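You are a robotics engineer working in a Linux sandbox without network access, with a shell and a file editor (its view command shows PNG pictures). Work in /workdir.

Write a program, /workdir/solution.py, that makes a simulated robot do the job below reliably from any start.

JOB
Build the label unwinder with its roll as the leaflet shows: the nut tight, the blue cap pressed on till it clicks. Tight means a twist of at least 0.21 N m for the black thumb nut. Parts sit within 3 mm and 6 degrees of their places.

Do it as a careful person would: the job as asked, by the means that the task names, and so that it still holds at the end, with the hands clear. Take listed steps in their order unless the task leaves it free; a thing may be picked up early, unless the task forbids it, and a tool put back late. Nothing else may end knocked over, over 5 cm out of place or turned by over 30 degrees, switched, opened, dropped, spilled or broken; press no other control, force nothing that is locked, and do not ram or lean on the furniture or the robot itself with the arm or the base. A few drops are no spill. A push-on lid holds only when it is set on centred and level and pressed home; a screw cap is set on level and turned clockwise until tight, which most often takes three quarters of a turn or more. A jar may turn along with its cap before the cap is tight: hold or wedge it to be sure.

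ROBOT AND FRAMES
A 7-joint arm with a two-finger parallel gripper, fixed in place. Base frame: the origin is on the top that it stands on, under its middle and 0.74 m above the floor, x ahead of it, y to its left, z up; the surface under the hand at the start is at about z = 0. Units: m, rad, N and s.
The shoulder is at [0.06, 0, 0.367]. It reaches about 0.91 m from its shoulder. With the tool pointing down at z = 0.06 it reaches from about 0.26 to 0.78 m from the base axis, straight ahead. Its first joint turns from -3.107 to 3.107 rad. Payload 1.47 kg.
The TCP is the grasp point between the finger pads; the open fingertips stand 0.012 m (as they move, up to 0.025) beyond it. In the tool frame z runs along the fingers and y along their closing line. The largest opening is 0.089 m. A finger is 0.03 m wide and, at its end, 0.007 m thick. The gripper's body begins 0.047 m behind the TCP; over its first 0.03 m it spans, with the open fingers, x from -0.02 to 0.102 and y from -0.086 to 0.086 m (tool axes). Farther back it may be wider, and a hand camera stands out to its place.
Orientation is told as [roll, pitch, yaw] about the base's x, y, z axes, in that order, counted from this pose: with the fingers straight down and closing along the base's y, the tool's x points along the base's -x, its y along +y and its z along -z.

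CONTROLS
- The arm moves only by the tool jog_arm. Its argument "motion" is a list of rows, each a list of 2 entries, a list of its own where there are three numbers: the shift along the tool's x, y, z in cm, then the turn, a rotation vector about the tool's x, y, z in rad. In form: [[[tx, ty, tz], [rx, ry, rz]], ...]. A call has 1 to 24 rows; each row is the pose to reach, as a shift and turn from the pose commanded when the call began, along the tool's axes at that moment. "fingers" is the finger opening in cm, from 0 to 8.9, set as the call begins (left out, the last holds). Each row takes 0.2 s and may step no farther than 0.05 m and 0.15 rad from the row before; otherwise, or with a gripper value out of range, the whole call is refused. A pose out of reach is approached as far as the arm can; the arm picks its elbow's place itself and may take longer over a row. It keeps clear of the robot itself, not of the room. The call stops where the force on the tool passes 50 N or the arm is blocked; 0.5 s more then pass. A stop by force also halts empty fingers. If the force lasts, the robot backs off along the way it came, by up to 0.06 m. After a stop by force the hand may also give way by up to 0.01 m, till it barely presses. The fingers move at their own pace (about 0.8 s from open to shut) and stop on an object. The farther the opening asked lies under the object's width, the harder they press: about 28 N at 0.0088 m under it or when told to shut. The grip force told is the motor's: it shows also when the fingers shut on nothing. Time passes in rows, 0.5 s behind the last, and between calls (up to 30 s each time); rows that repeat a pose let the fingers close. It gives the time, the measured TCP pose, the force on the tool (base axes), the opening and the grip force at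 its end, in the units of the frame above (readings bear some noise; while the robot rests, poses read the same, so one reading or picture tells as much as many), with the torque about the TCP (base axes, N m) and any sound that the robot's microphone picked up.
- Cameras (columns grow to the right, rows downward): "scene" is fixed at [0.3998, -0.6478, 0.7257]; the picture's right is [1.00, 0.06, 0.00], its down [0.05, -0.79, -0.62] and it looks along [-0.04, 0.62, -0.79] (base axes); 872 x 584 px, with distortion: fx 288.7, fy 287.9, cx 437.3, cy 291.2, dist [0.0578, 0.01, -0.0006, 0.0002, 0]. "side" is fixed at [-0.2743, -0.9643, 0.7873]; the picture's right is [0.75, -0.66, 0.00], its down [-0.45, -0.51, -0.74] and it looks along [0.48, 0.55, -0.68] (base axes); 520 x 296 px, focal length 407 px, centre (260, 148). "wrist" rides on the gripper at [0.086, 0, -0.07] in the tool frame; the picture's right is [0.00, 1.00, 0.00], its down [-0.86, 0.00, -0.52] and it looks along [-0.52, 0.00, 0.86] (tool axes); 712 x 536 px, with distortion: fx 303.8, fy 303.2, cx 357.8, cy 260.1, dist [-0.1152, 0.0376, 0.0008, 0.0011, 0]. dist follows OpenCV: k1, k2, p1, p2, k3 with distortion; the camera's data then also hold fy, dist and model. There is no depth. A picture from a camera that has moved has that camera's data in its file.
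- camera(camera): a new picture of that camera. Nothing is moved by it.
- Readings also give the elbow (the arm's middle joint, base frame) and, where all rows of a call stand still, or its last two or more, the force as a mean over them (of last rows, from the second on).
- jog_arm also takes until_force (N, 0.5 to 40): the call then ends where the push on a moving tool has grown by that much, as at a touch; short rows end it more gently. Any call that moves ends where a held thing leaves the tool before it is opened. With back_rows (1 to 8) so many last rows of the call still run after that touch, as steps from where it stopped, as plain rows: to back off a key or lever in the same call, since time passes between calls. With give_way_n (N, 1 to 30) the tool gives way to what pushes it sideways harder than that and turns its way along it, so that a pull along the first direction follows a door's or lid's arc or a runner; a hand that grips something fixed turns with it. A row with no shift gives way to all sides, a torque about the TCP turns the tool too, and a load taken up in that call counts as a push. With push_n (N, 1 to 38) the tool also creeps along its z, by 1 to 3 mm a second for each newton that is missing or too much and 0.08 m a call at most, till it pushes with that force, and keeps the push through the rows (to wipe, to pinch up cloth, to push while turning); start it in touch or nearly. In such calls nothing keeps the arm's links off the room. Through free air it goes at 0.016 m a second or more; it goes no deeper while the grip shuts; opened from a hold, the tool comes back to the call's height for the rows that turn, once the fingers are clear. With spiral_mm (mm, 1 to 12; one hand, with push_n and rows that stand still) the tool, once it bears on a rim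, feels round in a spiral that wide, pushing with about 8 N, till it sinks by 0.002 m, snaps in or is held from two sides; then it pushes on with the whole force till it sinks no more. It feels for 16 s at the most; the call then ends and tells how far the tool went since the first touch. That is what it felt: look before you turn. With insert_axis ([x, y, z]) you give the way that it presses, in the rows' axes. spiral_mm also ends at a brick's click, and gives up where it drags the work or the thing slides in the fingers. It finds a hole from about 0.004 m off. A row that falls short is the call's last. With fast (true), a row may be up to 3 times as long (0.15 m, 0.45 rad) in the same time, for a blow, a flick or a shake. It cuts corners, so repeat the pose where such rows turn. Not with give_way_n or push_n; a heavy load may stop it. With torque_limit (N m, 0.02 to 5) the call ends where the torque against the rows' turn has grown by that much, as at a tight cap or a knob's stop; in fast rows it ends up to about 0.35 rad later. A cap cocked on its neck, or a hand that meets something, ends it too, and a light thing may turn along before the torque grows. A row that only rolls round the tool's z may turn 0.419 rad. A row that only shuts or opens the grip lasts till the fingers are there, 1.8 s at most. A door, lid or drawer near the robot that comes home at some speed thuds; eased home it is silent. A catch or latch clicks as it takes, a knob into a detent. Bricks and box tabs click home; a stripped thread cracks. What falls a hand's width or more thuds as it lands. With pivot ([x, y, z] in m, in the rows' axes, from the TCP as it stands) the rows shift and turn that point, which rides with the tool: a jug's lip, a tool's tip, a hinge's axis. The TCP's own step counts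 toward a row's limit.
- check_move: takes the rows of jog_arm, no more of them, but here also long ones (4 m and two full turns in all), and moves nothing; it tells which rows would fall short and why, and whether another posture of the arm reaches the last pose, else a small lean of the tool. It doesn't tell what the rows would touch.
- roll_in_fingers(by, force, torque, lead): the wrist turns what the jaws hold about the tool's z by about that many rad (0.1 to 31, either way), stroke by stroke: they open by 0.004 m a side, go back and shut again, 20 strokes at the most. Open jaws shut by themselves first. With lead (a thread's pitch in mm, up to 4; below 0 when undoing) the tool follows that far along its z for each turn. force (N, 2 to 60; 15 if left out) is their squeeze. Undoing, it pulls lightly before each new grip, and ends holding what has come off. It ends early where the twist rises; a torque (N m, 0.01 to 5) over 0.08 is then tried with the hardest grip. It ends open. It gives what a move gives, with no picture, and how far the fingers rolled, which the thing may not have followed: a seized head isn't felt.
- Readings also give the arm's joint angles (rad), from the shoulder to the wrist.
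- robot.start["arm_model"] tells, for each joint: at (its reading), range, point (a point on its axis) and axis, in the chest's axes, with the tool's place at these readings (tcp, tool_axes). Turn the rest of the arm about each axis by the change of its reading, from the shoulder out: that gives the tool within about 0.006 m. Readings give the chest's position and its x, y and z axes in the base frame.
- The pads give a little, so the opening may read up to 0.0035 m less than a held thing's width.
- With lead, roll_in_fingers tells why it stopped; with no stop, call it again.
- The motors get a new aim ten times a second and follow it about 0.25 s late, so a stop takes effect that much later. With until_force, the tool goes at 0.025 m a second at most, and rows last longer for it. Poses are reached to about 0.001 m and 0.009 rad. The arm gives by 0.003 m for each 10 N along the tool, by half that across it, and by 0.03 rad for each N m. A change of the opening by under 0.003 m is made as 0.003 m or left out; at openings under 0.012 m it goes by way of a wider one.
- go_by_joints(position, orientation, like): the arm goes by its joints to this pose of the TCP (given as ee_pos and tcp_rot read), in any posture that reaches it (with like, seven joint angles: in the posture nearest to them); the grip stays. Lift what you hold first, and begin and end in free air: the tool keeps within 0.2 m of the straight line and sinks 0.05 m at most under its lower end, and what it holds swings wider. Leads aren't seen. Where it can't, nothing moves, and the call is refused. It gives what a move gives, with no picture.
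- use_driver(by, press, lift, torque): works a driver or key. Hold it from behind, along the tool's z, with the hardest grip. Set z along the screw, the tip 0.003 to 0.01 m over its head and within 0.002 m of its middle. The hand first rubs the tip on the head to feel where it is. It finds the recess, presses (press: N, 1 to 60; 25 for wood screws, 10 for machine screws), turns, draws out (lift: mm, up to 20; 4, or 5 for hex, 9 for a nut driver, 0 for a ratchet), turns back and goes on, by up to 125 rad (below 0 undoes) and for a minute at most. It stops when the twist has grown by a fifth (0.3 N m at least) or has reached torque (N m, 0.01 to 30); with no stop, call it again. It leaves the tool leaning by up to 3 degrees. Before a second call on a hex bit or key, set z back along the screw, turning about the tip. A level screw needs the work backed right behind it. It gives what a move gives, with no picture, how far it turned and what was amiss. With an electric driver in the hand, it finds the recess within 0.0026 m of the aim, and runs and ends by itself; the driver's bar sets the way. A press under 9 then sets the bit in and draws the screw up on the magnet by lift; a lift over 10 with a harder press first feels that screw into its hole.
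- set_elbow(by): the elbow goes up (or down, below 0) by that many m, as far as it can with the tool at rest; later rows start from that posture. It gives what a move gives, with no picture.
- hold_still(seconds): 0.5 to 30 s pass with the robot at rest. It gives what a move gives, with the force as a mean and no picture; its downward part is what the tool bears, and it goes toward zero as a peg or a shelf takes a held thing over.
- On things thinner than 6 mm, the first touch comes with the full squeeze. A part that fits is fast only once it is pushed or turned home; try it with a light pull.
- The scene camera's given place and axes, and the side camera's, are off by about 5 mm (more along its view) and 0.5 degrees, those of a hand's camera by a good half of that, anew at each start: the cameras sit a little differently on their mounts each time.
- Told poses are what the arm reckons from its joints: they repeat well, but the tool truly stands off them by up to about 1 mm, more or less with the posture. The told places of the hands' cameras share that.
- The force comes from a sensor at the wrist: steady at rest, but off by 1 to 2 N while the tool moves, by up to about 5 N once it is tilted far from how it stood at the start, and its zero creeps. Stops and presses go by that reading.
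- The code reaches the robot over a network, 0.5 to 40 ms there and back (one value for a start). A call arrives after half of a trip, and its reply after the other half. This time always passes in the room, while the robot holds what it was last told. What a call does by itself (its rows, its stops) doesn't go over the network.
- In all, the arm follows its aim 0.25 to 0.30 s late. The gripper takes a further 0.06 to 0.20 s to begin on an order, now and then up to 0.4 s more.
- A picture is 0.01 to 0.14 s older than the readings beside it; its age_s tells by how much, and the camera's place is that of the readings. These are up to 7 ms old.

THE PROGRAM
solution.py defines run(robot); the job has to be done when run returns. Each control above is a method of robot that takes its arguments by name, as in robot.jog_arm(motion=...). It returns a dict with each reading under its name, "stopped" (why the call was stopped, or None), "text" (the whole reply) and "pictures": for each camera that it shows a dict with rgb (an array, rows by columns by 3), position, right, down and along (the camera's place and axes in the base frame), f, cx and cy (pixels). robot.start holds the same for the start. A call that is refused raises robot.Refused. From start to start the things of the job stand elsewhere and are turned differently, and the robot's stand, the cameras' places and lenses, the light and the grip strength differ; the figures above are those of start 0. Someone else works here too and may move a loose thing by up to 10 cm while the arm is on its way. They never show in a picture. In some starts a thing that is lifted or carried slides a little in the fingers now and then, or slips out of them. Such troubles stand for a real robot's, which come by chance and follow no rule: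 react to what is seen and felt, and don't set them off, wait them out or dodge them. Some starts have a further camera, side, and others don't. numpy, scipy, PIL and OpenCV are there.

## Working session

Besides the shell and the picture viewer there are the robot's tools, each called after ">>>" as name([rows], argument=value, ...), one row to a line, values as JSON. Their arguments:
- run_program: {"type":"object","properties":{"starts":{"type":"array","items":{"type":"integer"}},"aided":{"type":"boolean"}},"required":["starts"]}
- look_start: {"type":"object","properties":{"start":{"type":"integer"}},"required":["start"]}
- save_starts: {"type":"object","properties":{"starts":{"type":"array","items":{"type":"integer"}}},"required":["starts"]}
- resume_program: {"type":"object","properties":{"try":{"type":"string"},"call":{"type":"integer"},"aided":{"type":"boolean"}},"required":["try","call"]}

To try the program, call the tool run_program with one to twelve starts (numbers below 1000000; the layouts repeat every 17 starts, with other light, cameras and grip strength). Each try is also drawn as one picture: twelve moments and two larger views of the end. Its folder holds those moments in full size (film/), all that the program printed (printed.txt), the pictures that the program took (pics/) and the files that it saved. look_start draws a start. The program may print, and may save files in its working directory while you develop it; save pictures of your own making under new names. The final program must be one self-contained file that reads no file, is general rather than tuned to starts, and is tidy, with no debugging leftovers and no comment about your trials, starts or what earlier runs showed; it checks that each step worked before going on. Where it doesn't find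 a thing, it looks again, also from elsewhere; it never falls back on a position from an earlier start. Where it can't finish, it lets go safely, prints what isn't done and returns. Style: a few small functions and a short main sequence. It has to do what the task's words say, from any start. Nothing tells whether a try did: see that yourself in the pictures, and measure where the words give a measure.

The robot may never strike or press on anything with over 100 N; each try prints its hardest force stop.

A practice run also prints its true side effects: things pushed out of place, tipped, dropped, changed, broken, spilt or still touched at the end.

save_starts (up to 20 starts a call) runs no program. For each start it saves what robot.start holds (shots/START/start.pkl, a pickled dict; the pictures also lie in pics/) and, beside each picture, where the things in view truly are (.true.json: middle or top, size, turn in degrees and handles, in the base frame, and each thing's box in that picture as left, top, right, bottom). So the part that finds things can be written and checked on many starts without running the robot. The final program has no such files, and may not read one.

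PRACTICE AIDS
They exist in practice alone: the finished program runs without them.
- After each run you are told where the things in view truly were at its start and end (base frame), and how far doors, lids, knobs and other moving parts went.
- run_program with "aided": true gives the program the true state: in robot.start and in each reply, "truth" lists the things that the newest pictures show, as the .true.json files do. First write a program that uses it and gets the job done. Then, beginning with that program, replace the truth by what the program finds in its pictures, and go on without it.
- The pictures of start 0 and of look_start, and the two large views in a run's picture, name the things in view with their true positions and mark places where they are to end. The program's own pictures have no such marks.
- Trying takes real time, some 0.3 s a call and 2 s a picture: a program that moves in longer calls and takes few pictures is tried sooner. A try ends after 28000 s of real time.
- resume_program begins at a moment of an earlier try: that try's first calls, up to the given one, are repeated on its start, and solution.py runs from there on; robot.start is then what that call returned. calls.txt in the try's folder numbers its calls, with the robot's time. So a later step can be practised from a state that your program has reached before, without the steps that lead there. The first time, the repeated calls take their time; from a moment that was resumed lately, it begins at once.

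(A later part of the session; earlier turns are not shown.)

View /workdir/pics/m_scene0.png

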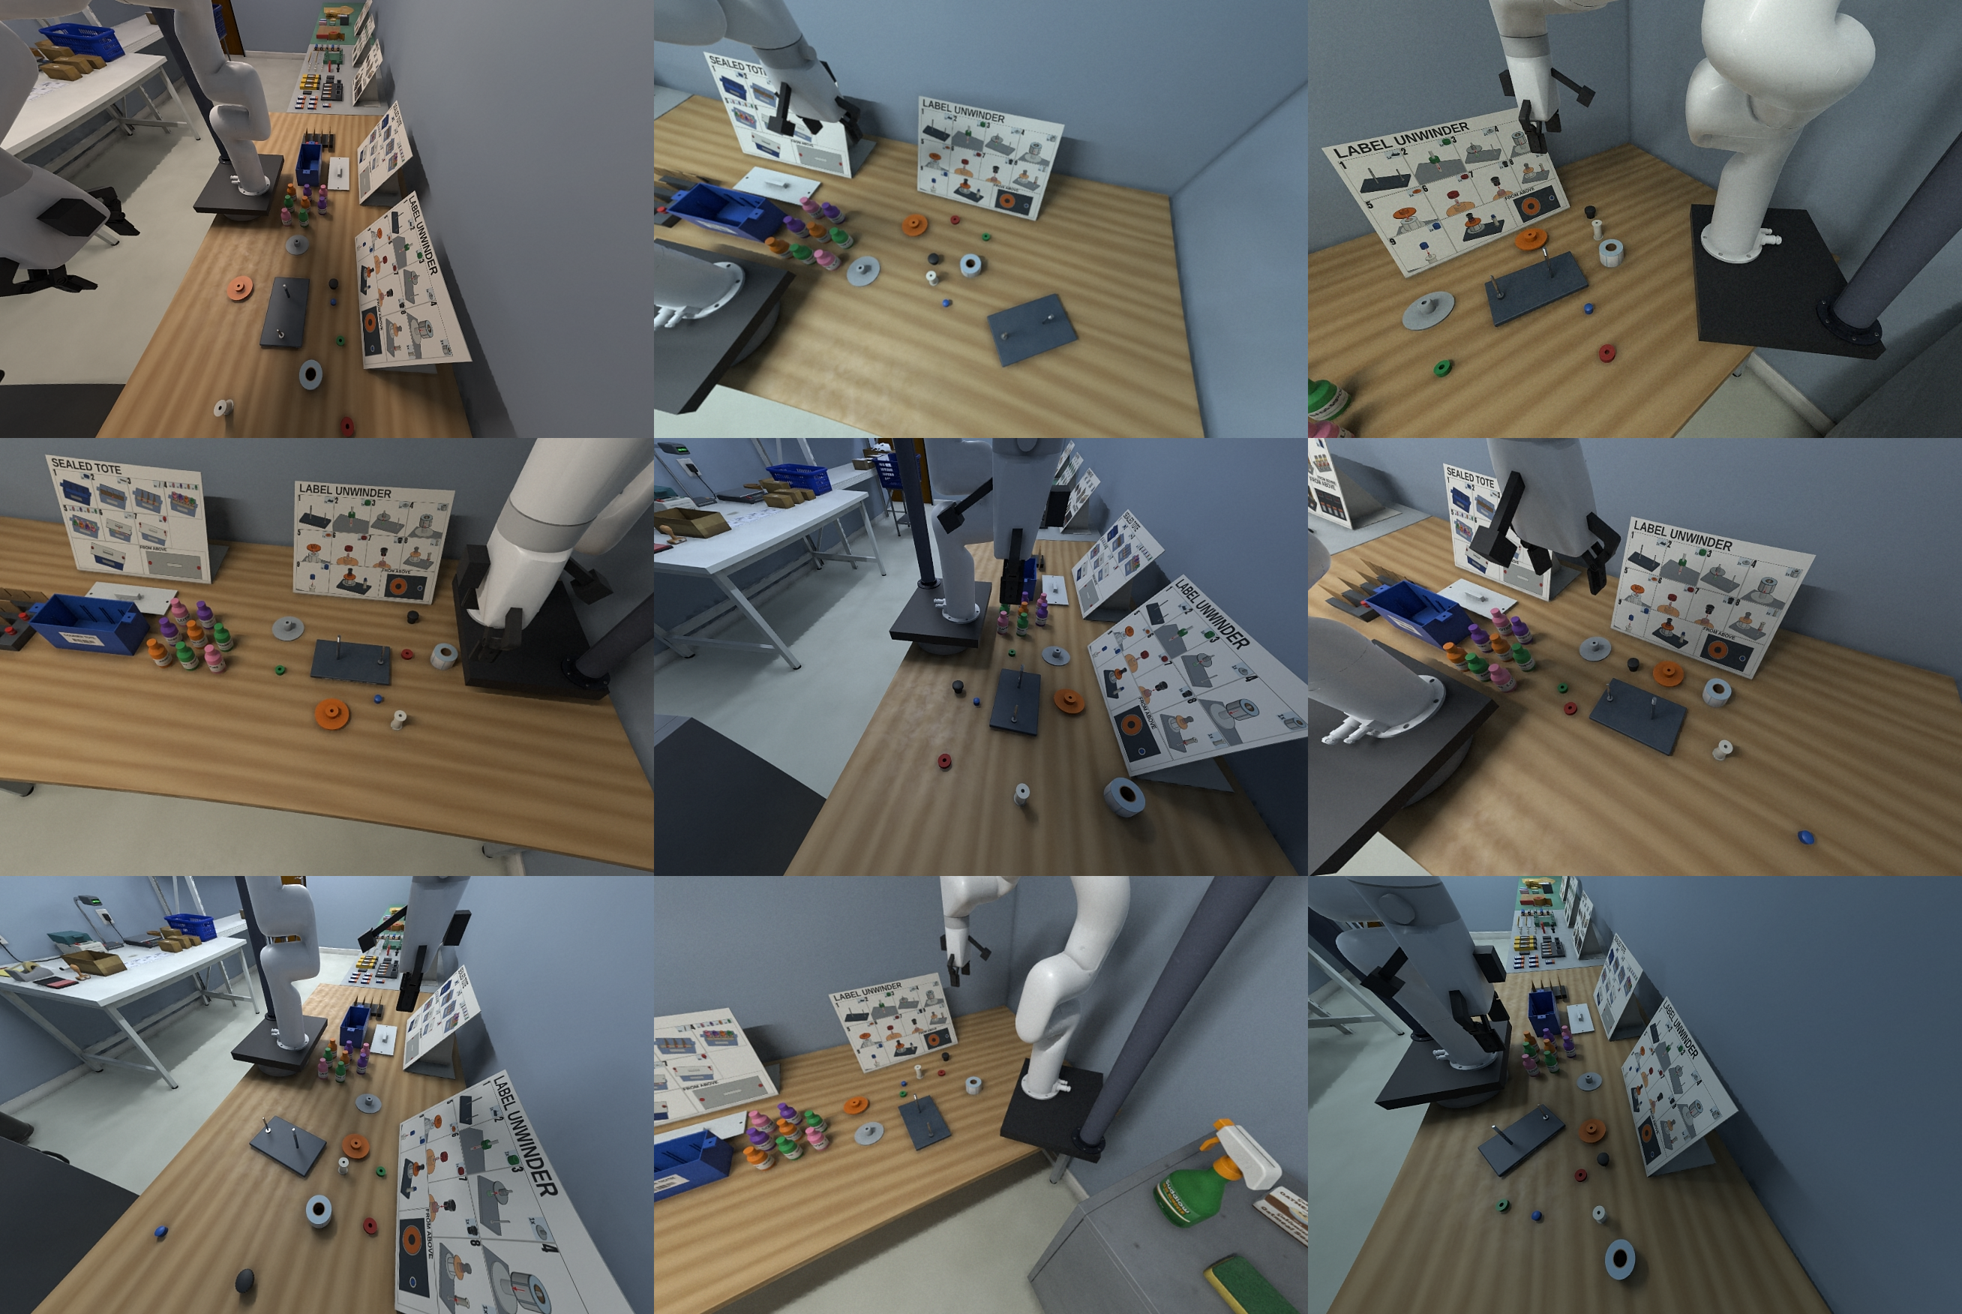

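View /workdir/pics/m_scene1.png

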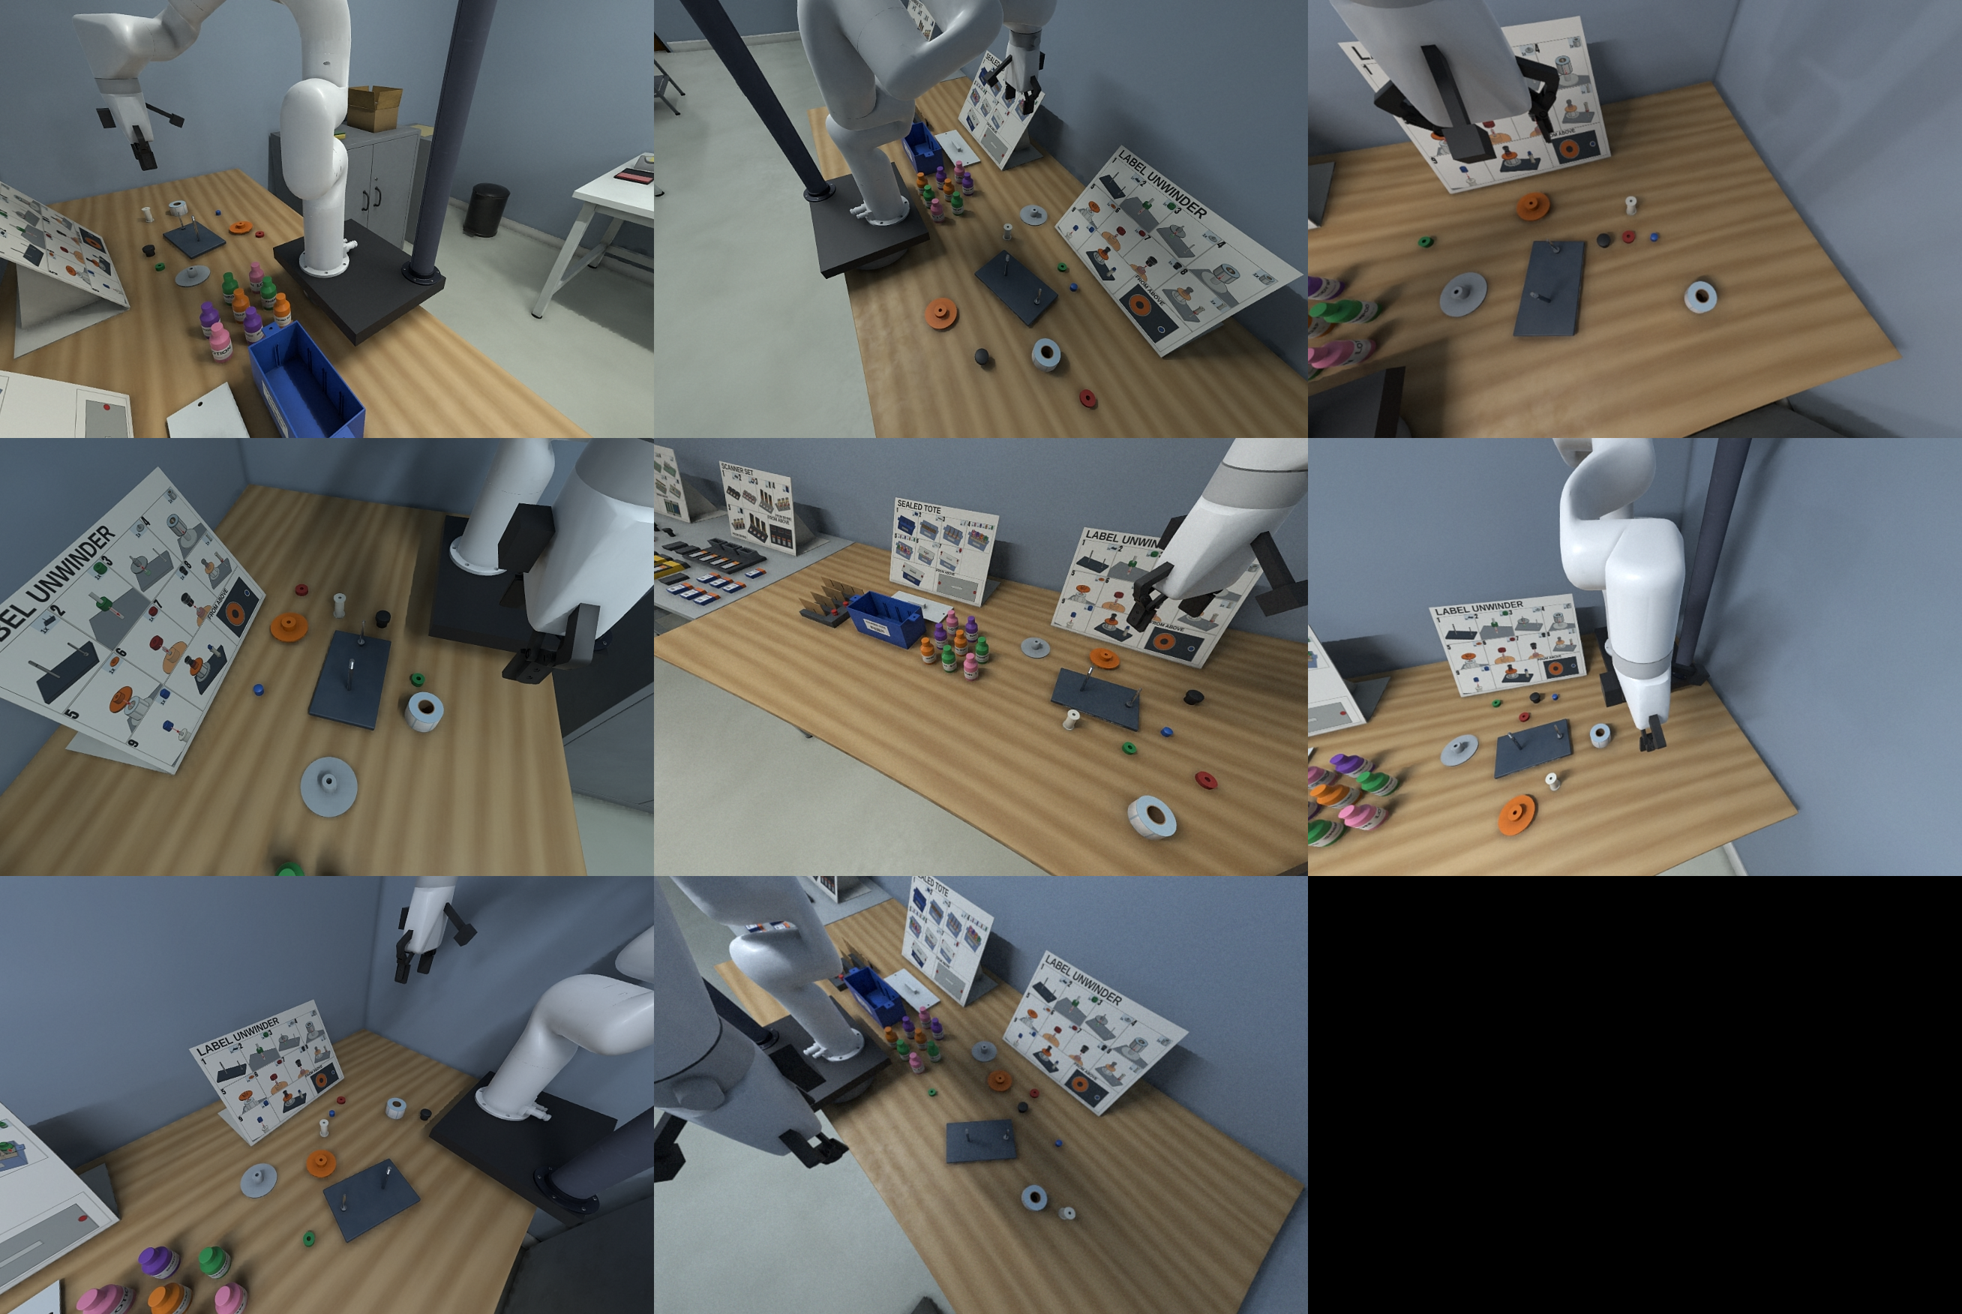

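View /workdir/pics/m_wrist0.png

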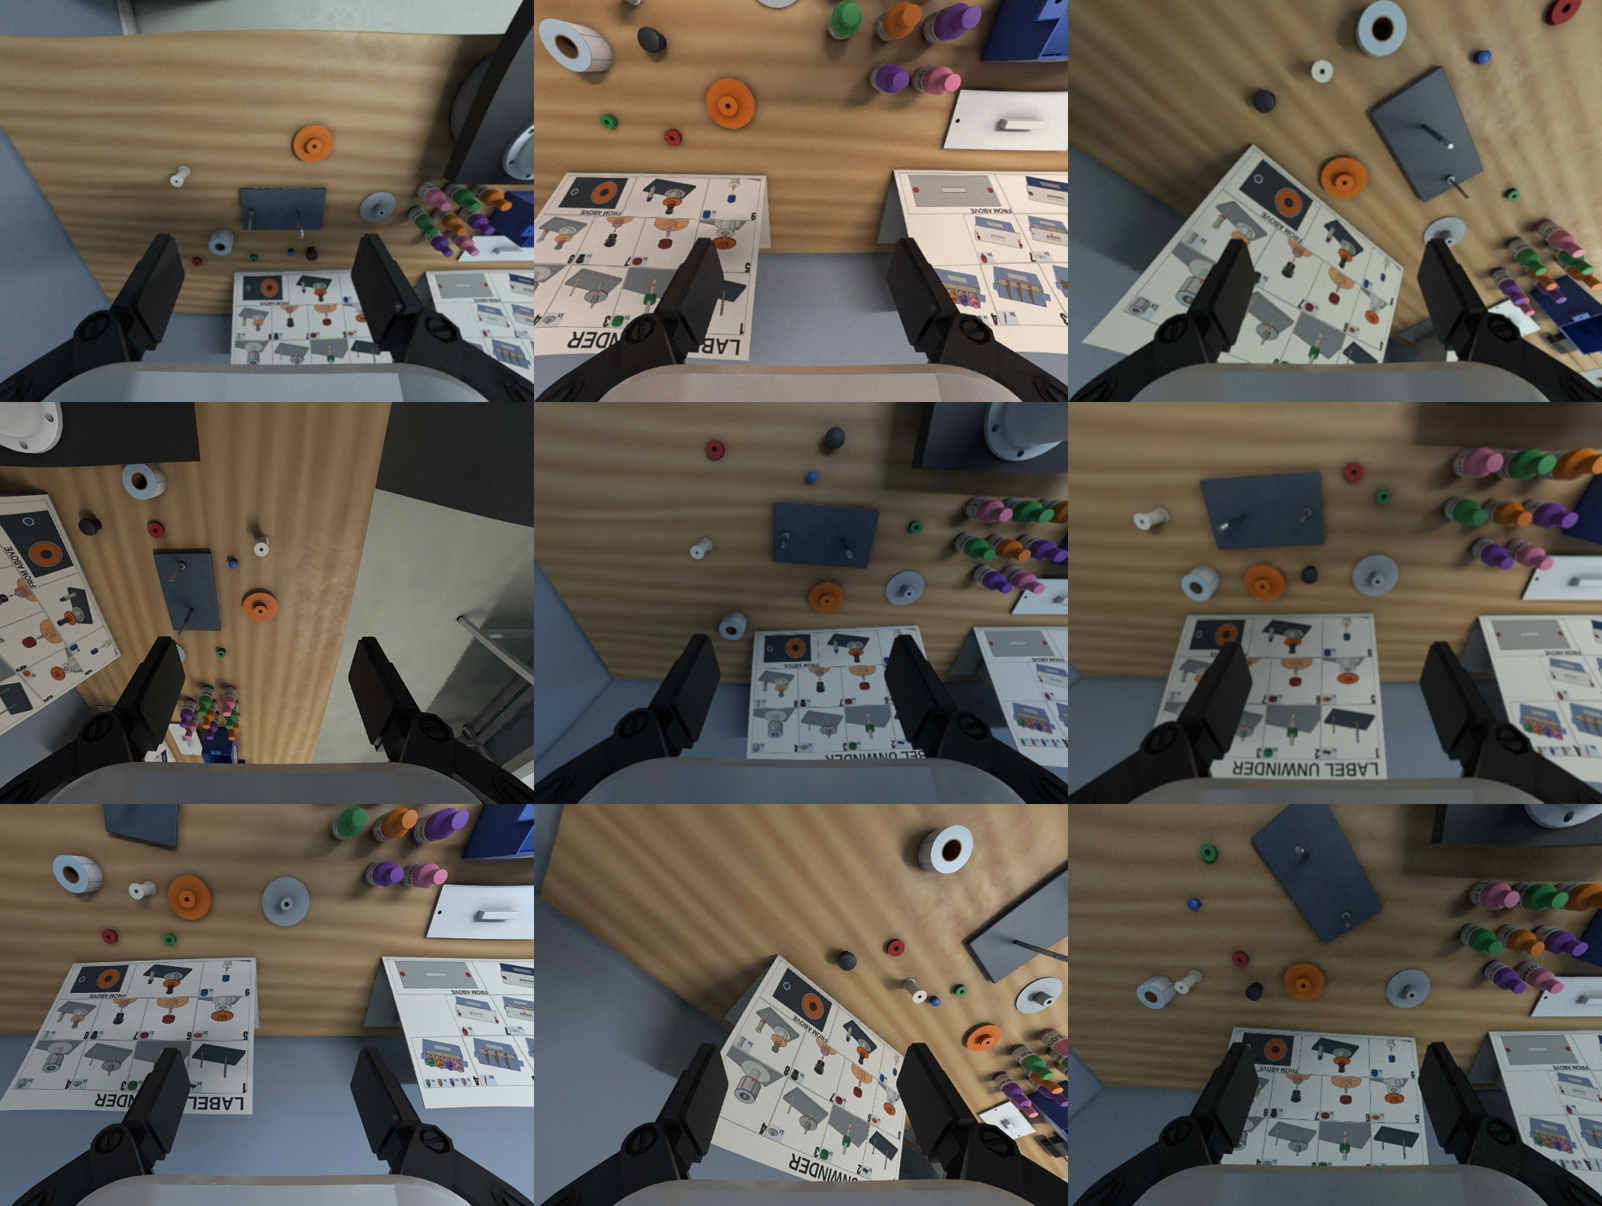

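```bash
mkdir -p /workdir/dev; cd /workdir; cat > dev/lib0.py <<'EOF'
import numpy as np, pickle, time
from scipy.spatial.transform import Rotation as Rot
from PIL import Image
R0 = np.diag([-1.0, 1.0, -1.0])
def Rof(rpy): return Rot.from_euler('xyz', rpy).as_matrix() @ R0
class Arm:
    def __init__(s, robot):
        s.r = robot; s.last = robot.start
    @property
    def p(s): return np.array(s.last['ee_pos'])
    @property
    def R(s): return Rof(s.last['tcp_rot'])
    def jog(s, **k):
        s.last = s.r.jog_arm(**k); return s.last
    def move(s, p, R=None, step=0.045, **k):
        p = np.array(p, float)
        for _ in range(6):
            p0, Rc = s.p, s.R
            Rt = Rc if R is None else R
            d = Rc.T @ (p - p0); rv = Rot.from_matrix(Rc.T @ Rt).as_rotvec()
            n = int(max(1, np.ceil(np.linalg.norm(d) / step), np.ceil(np.linalg.norm(rv) / 0.14)))
            m = min(n, 24)
            rows = [[list(map(float, d * 100 * (i + 1) / n)), list(map(float, rv * (i + 1) / n))] for i in range(m)]
            s.jog(motion=rows, **k)
            if m == n or s.last['stopped']: break
        return s.last
    def snap(s, name, cam='wrist'):
        r = s.r.camera(camera=cam)
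        pickle.dump(r, open(name + '.pkl', 'wb'))
        Image.fromarray(r['pictures'][cam]['rgb']).save(name + '.png')
        return r
EOF
cat dev/lib0.py > solution.py; cat >> solution.py <<'EOF'
def run(robot):
    a = Arm(robot)
    print([m for m in dir(robot) if not m.startswith('_')])
    R = Rof([0, -0.45, 0])
    camoff = np.array([0.086, 0, -0.07])
    t=time.time()
    r = a.move([0.3, -0.45, 0.36], R)
    print(time.time()-t, r.keys(), list(r['pictures'])); print(r['text'])
    a.snap('all')
    k = 0
    for cz, cx in ((0.33, 0.42), (0.24, 0.365)):
        for cy in (-0.31, -0.44, -0.57):
            cam = np.array([cx, cy, cz])
            r = a.move(cam - R @ camoff, R)
            print(r['text'], r['stopped'])
            a.snap(f'leaf{k}'); k += 1
    a.move([0.3,-0.45,0.3], Rof([0,0,0]))
    # parts
    P = dict(base=[0.26,-0.45], bush=[0.429,-0.527], platter=[0.256,-0.212], roll=[0.354,-0.608], flange=[0.094,-0.392], ring=[0.448,-0.693], spool=[0.158,-0.675], nut=[0.402,-0.366], cap=[0.404,-0.421])
    for n, xy in P.items():
        z = 0.16 if n=='base' else 0.09
        a.move([xy[0]-0.03, xy[1], 0.17])
        a.move([xy[0]-0.03, xy[1], z])
        a.snap('part_'+n)
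        a.move([xy[0]-0.03, xy[1], 0.17])
EOF
```

```text
(no output)
```

>>> run_program(starts=[0], aided=true)

```text
start 0: the program ran to its end; ended at 55 s after 51 calls; force stops 0; side effects: none; picture: runs/002_start0/film.png
truly, at the start (base frame, m): unwinder base middle [0.26, -0.45, 0.055], turned -90.0 degrees; green bush middle [0.429, -0.527, 0.006], turned -171.0 degrees; grey platter middle [0.256, -0.212, 0.014], turned 70.0 degrees; narrow label roll middle [0.354, -0.608, 0.02], turned -87.0 degrees; orange flange middle [0.094, -0.392, 0.013], turned -77.0 degrees; red brake ring middle [0.448, -0.693, 0.005], turned 156.0 degrees; guide spool middle [0.158, -0.675, 0.026], turned -83.0 degrees; black thumb nut middle [0.402, -0.366, 0.015], turned 85.0 degrees; blue end cap middle [0.404, -0.421, 0.009], turned 110.0 degrees
truly, at the end (base frame, m): unwinder base middle [0.26, -0.45, 0.055], turned -90.0 degrees; green bush middle [0.429, -0.527, 0.006], turned -171.0 degrees; grey platter middle [0.256, -0.212, 0.014], turned 70.0 degrees; narrow label roll middle [0.354, -0.608, 0.02], turned -87.0 degrees; orange flange middle [0.094, -0.392, 0.013], turned -77.0 degrees; red brake ring middle [0.448, -0.693, 0.005], turned 156.0 degrees; guide spool middle [0.158, -0.675, 0.026], turned -83.0 degrees; black thumb nut middle [0.402, -0.366, 0.015], turned 85.0 degrees; blue end cap middle [0.404, -0.421, 0.009], turned 110.0 degrees; unwinder leaflet middle [0.582, -0.374, 0.133], turned -88.0 degrees; green bottle middle [0.27, -0.11, 0.044], turned 35.0 degrees; pink bottle middle [0.2, -0.11, 0.044], turned -40.0 degrees; purple bottle middle [0.34, -0.04, 0.044], turned 85.0 degrees; orange bottle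 middle [0.27, -0.04, 0.044], turned 10.0 degrees; green bottle middle [0.2, -0.04, 0.044], turned -65.0 degrees
3]
wrist_force: [0.0, -0.2, 0.1]
torque: [0.03, 0.0, 0.01]
width: 0.0889
grip_force: 0.0
joint angles: [-1.0, 0.119, 0.36, 2.105, 0.401, 0.599, 2.199]
elbow: [0.1211, -0.0599, 0.652]
joints allow a turn about the tool's z of: [0.873, -6.283]
chest position: [0.0001, -0.0, 0.3671]
chest axes: [[1.0, 0.0001, 0.0], [-0.0001, 1.0, 0.0], [0.0, 0.0, 1.0]] None
clock: 7.5
ee_pos: [0.5287, -0.4386, 0.3034]
tcp_rot: [0.002, -0.45, 0.002]
wrist_force: [0.0, 0.0, 0.0]
torque: [0.01, 0.03, 0.0]
width: 0.0889
grip_force: 0.0
joint angles: [-1.131, 0.417, 0.342, 1.709, 0.286, 0.752, 2.122]
elbow: [0.1458, -0.141, 0.615]
joints allow a turn about the tool's z of: [1.047, -5.934]
chest position: [0.0001, -0.0, 0.3671]
chest axes: [[1.0, 0.0, 0.0], [0.0, 1.0, 0.0], [0.0, 0.0, 1.0]] None
clock: 9.0
ee_pos: [0.5279, -0.5709, 0.3045]
tcp_rot: [0.003, -0.449, 0.0]
wrist_force: [0.2, 0.1, -0.2]
torque: [-0.01, 0.02, -0.01]
width: 0.0889
grip_force: 0.1
joint angles: [-1.145, 0.845, 0.297, 1.009, 0.171, 1.059, 2.101]
elbow: [0.178, -0.2239, 0.524]
joints allow a turn about the tool's z of: [1.047, -5.585]
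chest position: [0.0001, -0.0, 0.3671]
chest axes: [[1.0, -0.0001, 0.0], [0.0001, 1.0, 0.0], [0.0, 0.0, 1.0]] None
clock: 11.2
ee_pos: [0.4726, -0.3098, 0.2139]
tcp_rot: [-0.002, -0.452, 0.0]
wrist_force: [-0.1, 0.0, -0.2]
torque: [0.02, -0.01, 0.0]
width: 0.0889
grip_force: 0.2
joint angles: [-1.192, 0.18, 0.511, 2.327, 0.588, 0.361, 1.916]
elbow: [0.1199, -0.0809, 0.6469]
joints allow a turn about the tool's z of: [1.222, -6.109]
chest position: [0.0001, -0.0, 0.3671]
chest axes: [[1.0, 0.0, 0.0], [0.0, 1.0, 0.0], [0.0, 0.0, 1.0]] None
clock: 12.6
ee_pos: [0.4734, -0.4397, 0.2142]
tcp_rot: [0.004, -0.451, 0.0]
wrist_force: [0.7, 0.1, 0.1]
torque: [0.0, 0.1, -0.02]
width: 0.0889
grip_force: 0.0
joint angles: [-1.265, 0.452, 0.405, 1.936, 0.363, 0.538, 1.93]
elbow: [0.1311, -0.1569, 0.609]
joints allow a turn about the tool's z of: [1.222, -5.934]
chest position: [0.0001, -0.0, 0.3671]
chest axes: [[1.0, -0.0001, 0.0], [0.0001, 1.0, 0.0], [0.0, 0.0, 1.0]] None
clock: 14.7
ee_pos: [0.4723, -0.5717, 0.216]
tcp_rot: [-0.009, -0.449, 0.003]
wrist_force: [-0.2, 0.1, 0.1]
torque: [0.0, 0.0, -0.03]
width: 0.0889
grip_force: 0.0
joint angles: [-1.255, 0.789, 0.305, 1.361, 0.237, 0.798, 1.93]
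elbow: [0.151, -0.226, 0.538]
joints allow a turn about the tool's z of: [1.222, -5.585]
chest position: [0.0001, -0.0, 0.3671]
chest axes: [[1.0, 0.0, 0.0], [0.0, 1.0, 0.0], [0.0, 0.0, 1.0]] None
```

```bash
cd /workdir; ls -R runs/002_start0 | head -120; head -30 runs/002_start0/printed.txt; head -20 runs/002_start0/calls.txt; python3 -c "
from PIL import Image
d='runs/002_start0/'
import glob
for n,fs in (('leafA',[0,1]),('leafB',[3,4])):
    ims=[Image.open(glob.glob(d+f'**/leaf{i}.png',recursive=True)[0]).rotate(180) for i in fs]
    M=Image.new('RGB',(712*2,536))
    for k,im in enumerate(ims): M.paste(im,(k*712,0))
    M.resize((712*3,804),Image.LANCZOS).save(f'pics/{n}.png')
"
```

```text
runs/002_start0:
all.pkl
all.png
calls.txt
film
film.png
leaf0.pkl
leaf0.png
leaf1.pkl
leaf1.png
leaf2.pkl
leaf2.png
leaf3.pkl
leaf3.png
leaf4.pkl
leaf4.png
leaf5.pkl
leaf5.png
part_base.pkl
part_base.png
part_bush.pkl
part_bush.png
part_cap.pkl
part_cap.png
part_flange.pkl
part_flange.png
part_nut.pkl
part_nut.png
part_platter.pkl
part_platter.png
part_ring.pkl
part_ring.png
part_roll.pkl
part_roll.png
part_spool.pkl
part_spool.png
pics
printed.txt
solution.py

runs/002_start0/film:
00_0s.png
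01_5s.png
02_11s.png
03_17s.png
04_22s.png
05_28s.png
06_28s.png
07_35s.png
08_40s.png
09_46s.png
10_52s.png
11_55s.png

runs/002_start0/pics:
000_scene.json
000_scene.png
000_side.json
000_side.png
000_wrist.json
000_wrist.png
002_wrist.json
002_wrist.png
005_wrist.json
005_wrist.png
007_wrist.json
007_wrist.png
009_wrist.json
009_wrist.png
012_wrist.json
012_wrist.png
014_wrist.json
014_wrist.png
016_wrist.json
016_wrist.png
021_wrist.json
021_wrist.png
026_wrist.json
026_wrist.png
030_wrist.json
030_wrist.png
035_wrist.json
035_wrist.png
040_wrist.json
040_wrist.png
045_wrist.json
045_wrist.png
049_wrist.json
049_wrist.png
054_wrist.json
054_wrist.png
059_wrist.json
059_wrist.png
['Refused', 'start']
1.389472246170044 dict_keys(['stopped', 'text', 'clock', 'ee_pos', 'tcp_rot', 'wrist_force', 'torque', 'width', 'grip_force', 'joint angles', 'elbow', "joints allow a turn about the tool's z of", 'chest position', 'chest axes', 'truth', 'pictures']) []
clock: 2.9
ee_pos: [0.2994, -0.4508, 0.3604]
tcp_rot: [-0.002, -0.45, 0.0]
wrist_force: [0.0, 0.1, -0.2]
torque: [0.0, -0.01, -0.01]
width: 0.0889
grip_force: 0.0
joint angles: [-1.365, 0.003, 0.12, 2.019, 0.503, 1.023, 1.651]
elbow: [0.077, -0.0511, 0.66]
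joints allow a turn about the tool's z of: [1.396, -4.712]
chest position: [0.0001, -0.0, 0.3671]
chest axes: [[1.0, 0.0, 0.0], [0.0, 1.0, 0.0], [0.0, 0.0, 1.0]]
clock: 5.1
ee_pos: [0.528, -0.3093, 0.3048]
tcp_rot: [0.0, -0.449, -0.003]
wrist_force: [0.0, -0.2, 0.1]
torque: [0.03, 0.0, 0.01]
width: 0.0889
grip_force: 0.0
joint angles: [-1.0, 0.119, 0.36, 2.105, 0.401, 0.599, 2.199]
elbow: [0.1211, -0.0599, 0.652]
joints allow a turn about the tool's z of: [0.873, -6.283]
chest position: [0.0001, -0.0, 0.3671]
chest axes: [[1.0, 0.0001, 0.0], [-0.0001, 1.0, 0.0], [0.0, 0.0, 1.0]] None
clock: 7.5
ee_pos: [0.5287, -0.4386, 0.3034]
tcp_rot: [0.002, -0.45, 0.002]
wrist_force: [0.0, 0.0, 0.0]
1 2.9 s jog_arm
2 2.9 s camera
3 5.1 s jog_arm
4 5.1 s camera
5 7.5 s jog_arm
6 7.5 s camera
7 9.0 s jog_arm
8 9.0 s camera
9 11.2 s jog_arm
10 11.2 s camera
11 12.6 s jog_arm
12 12.6 s camera
13 14.7 s jog_arm
14 14.7 s camera
15 16.7 s jog_arm
16 18.1 s jog_arm
17 18.8 s jog_arm
18 18.8 s camera
19 19.8 s jog_arm
20 21.3 s jog_arm
```

View /workdir/pics/leafA.png

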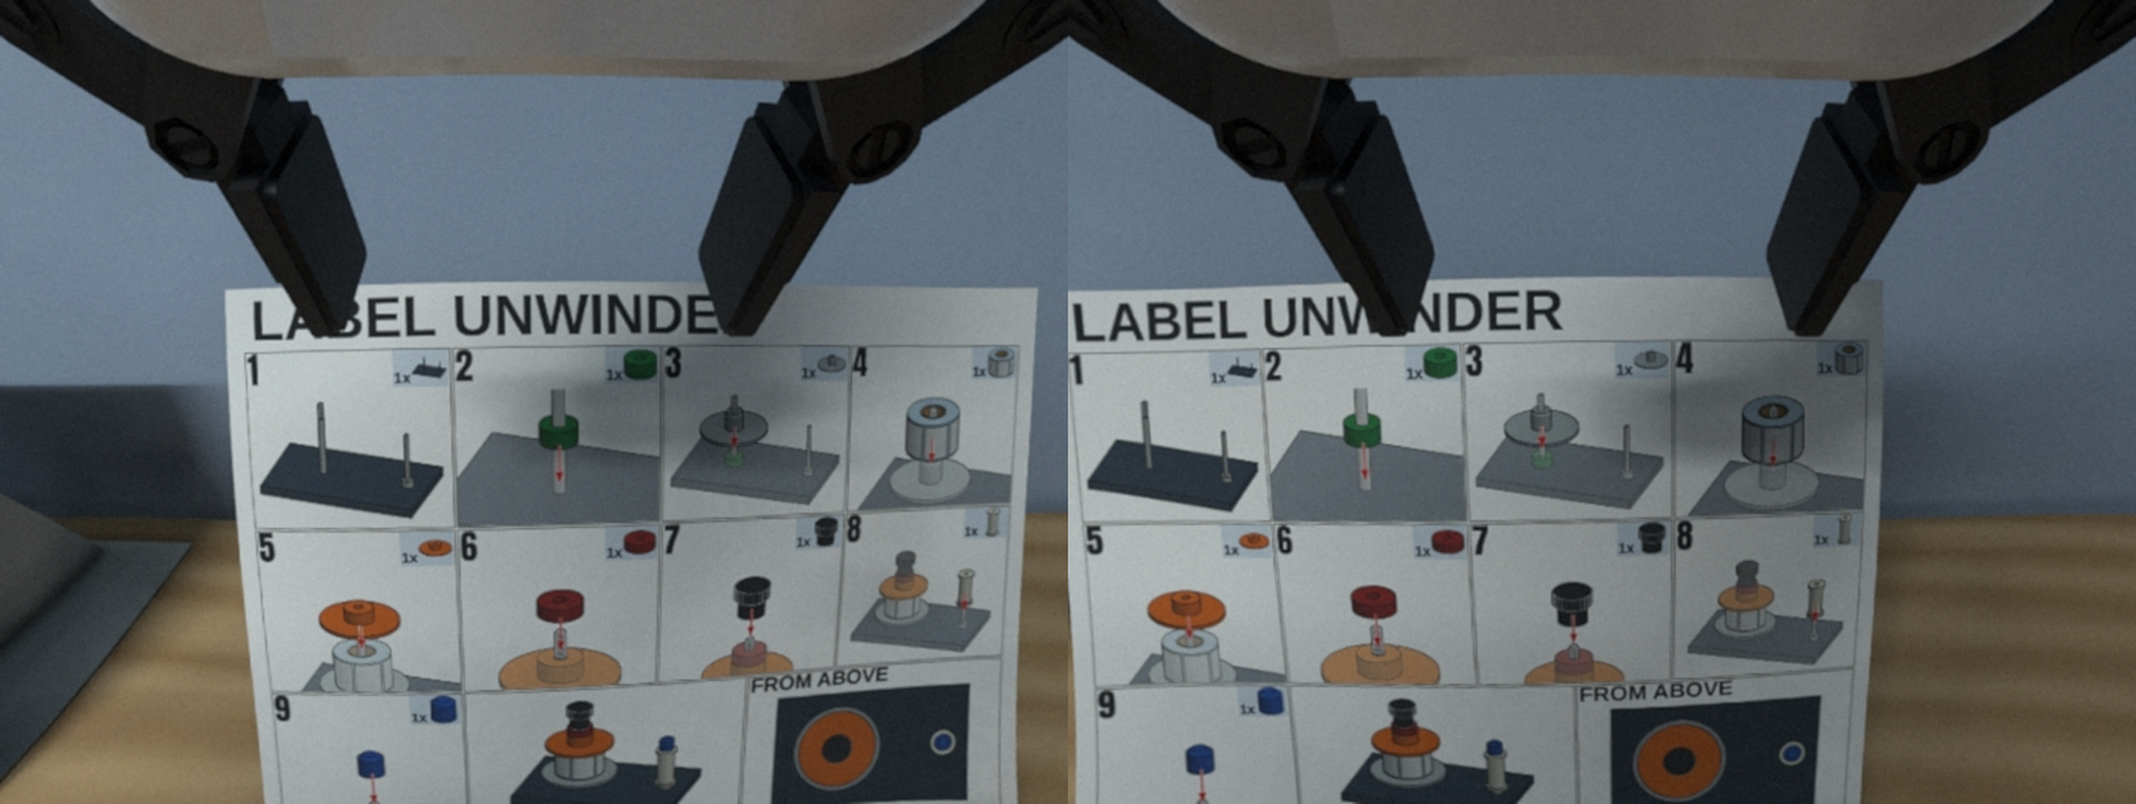

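View /workdir/pics/leafB.png

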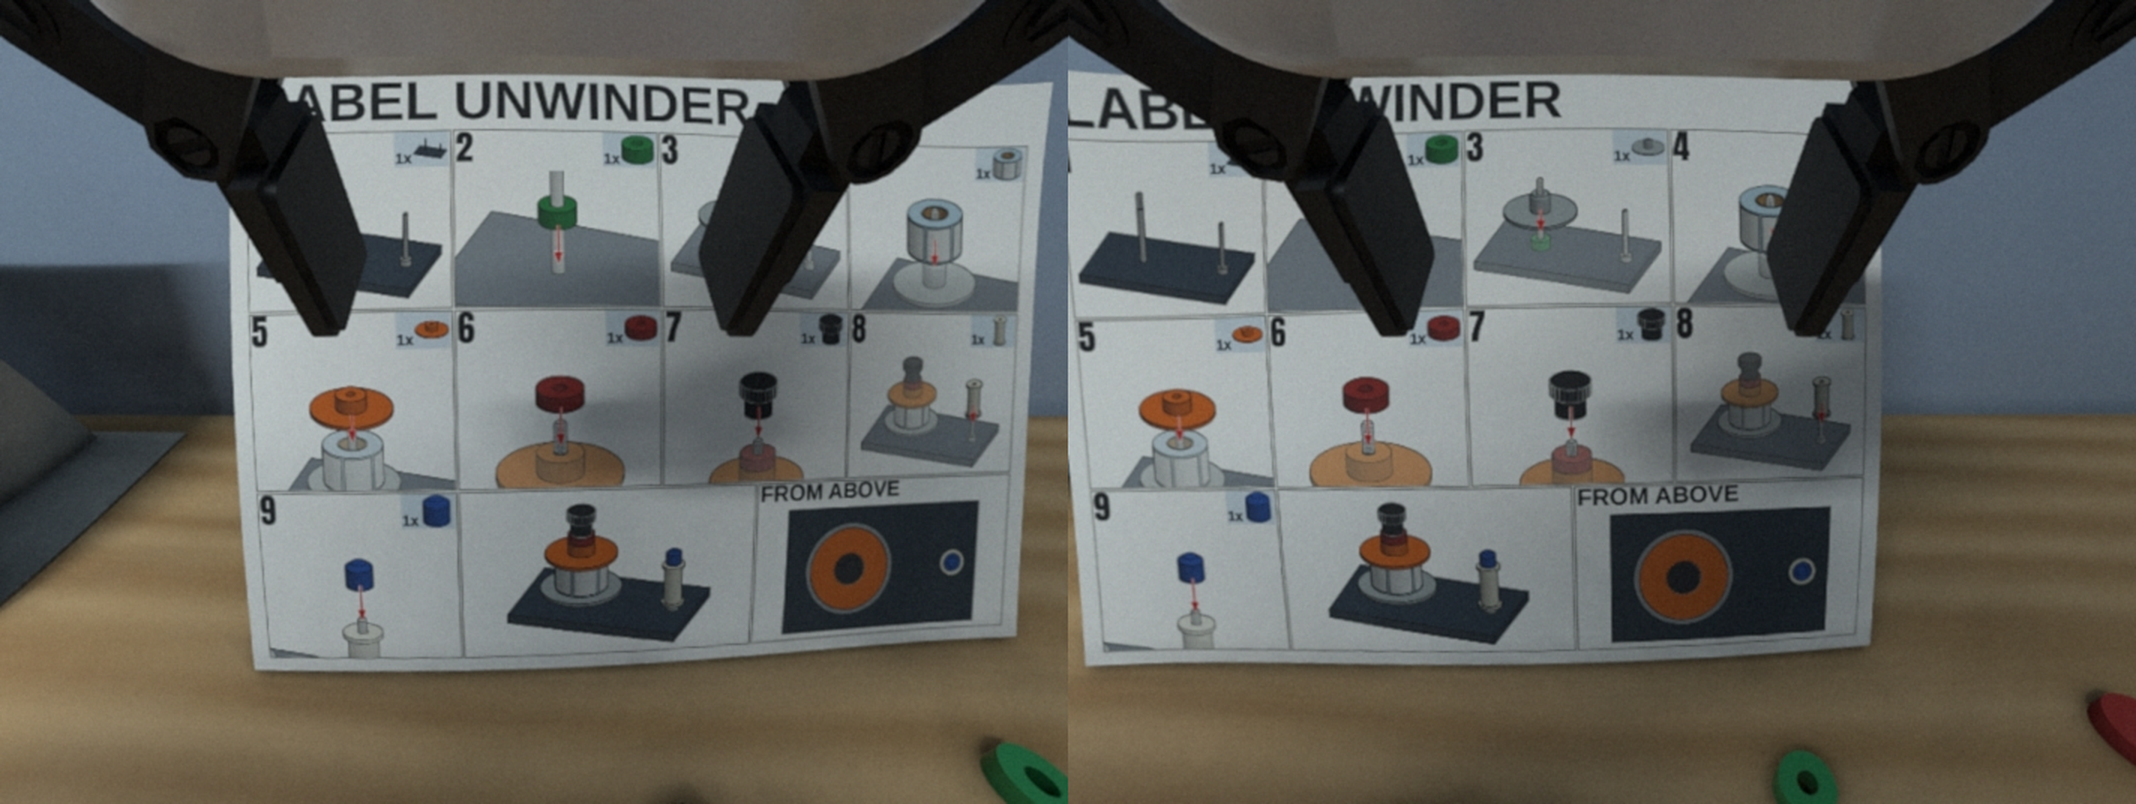

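```bash
cd /workdir; python3 -c "
from PIL import Image
d='runs/002_start0/'
ns='base bush platter roll flange ring spool nut cap'.split()
M=Image.new('RGB',(640*3,440*3))
for k,n in enumerate(ns):
    im=Image.open(d+f'part_{n}.png').crop((196,80,516,300)).rotate(180).resize((640,440),Image.LANCZOS)
    M.paste(im,((k%3)*640,(k//3)*440))
M.save('pics/parts.png')
"
```

```text
(no output)
```

View /workdir/pics/parts.png

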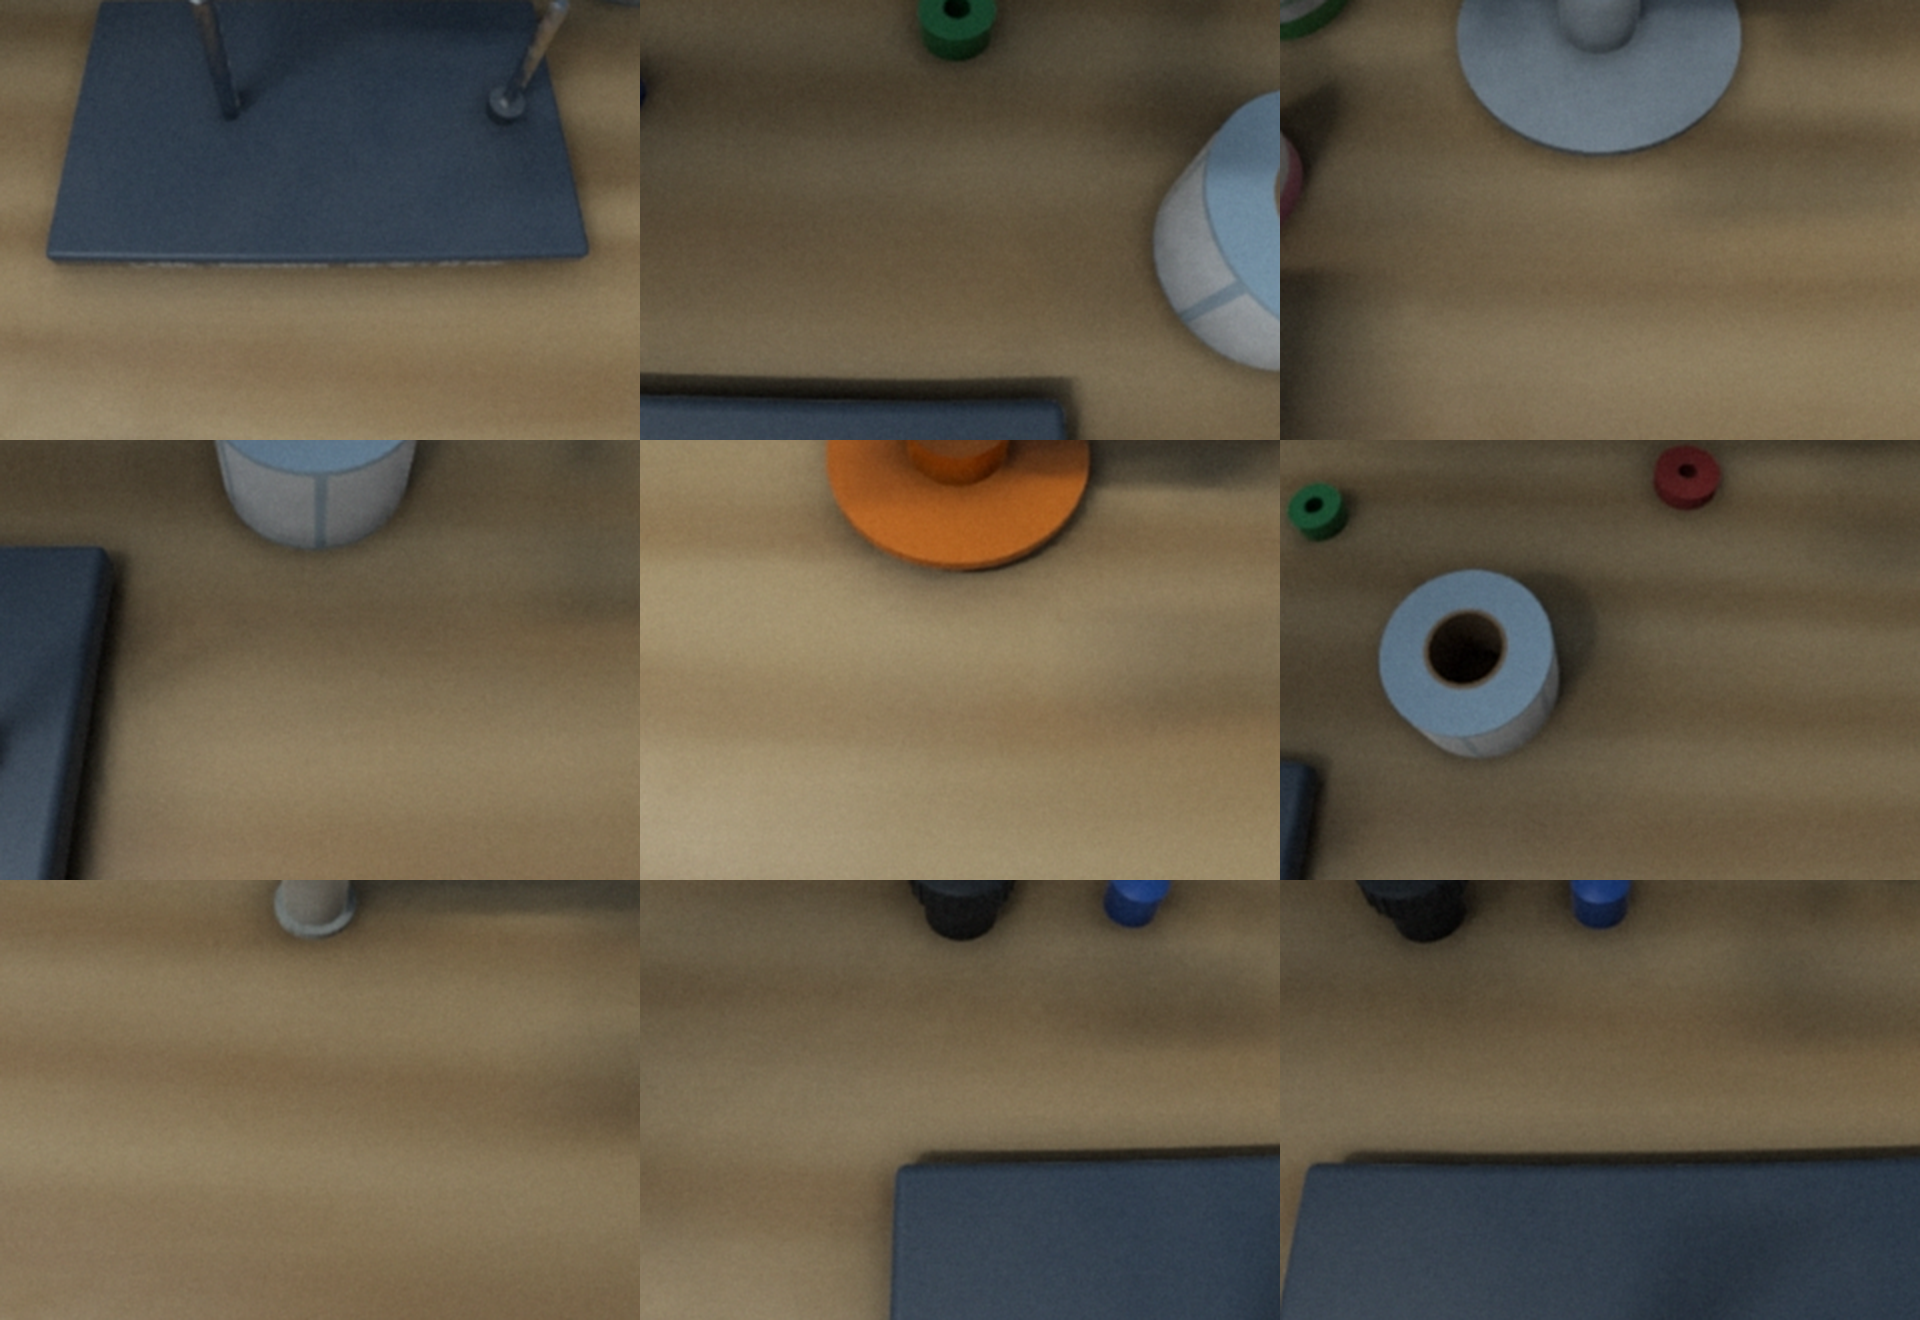

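```bash
cd /workdir; python3 -c "
from PIL import Image
import pickle
d='runs/002_start0/'
ns='base bush platter roll flange ring spool nut cap'.split()
M=Image.new('RGB',(600*3,500*3))
for k,n in enumerate(ns):
    r=pickle.load(open(d+f'part_{n}.pkl','rb')); print(n,r['ee_pos'],r['tcp_rot'],r['joint angles'])
    im=Image.open(d+f'part_{n}.png').crop((238,200,478,400)).rotate(180).resize((600,500),Image.LANCZOS).point(lambda v:255*(v/255)**0.7)
    M.paste(im,((k%3)*600,(k//3)*500))
M.save('pics/parts.png')
print(r['truth'][:2])
"
```

```text
Traceback (most recent call last):
  File "<string>", line 8, in <module>
    r=pickle.load(open(d+f'part_{n}.pkl','rb')); print(n,r['ee_pos'],r['tcp_rot'],r['joint angles'])
                                                         ~^^^^^^^^^^
KeyError: 'ee_pos'
```

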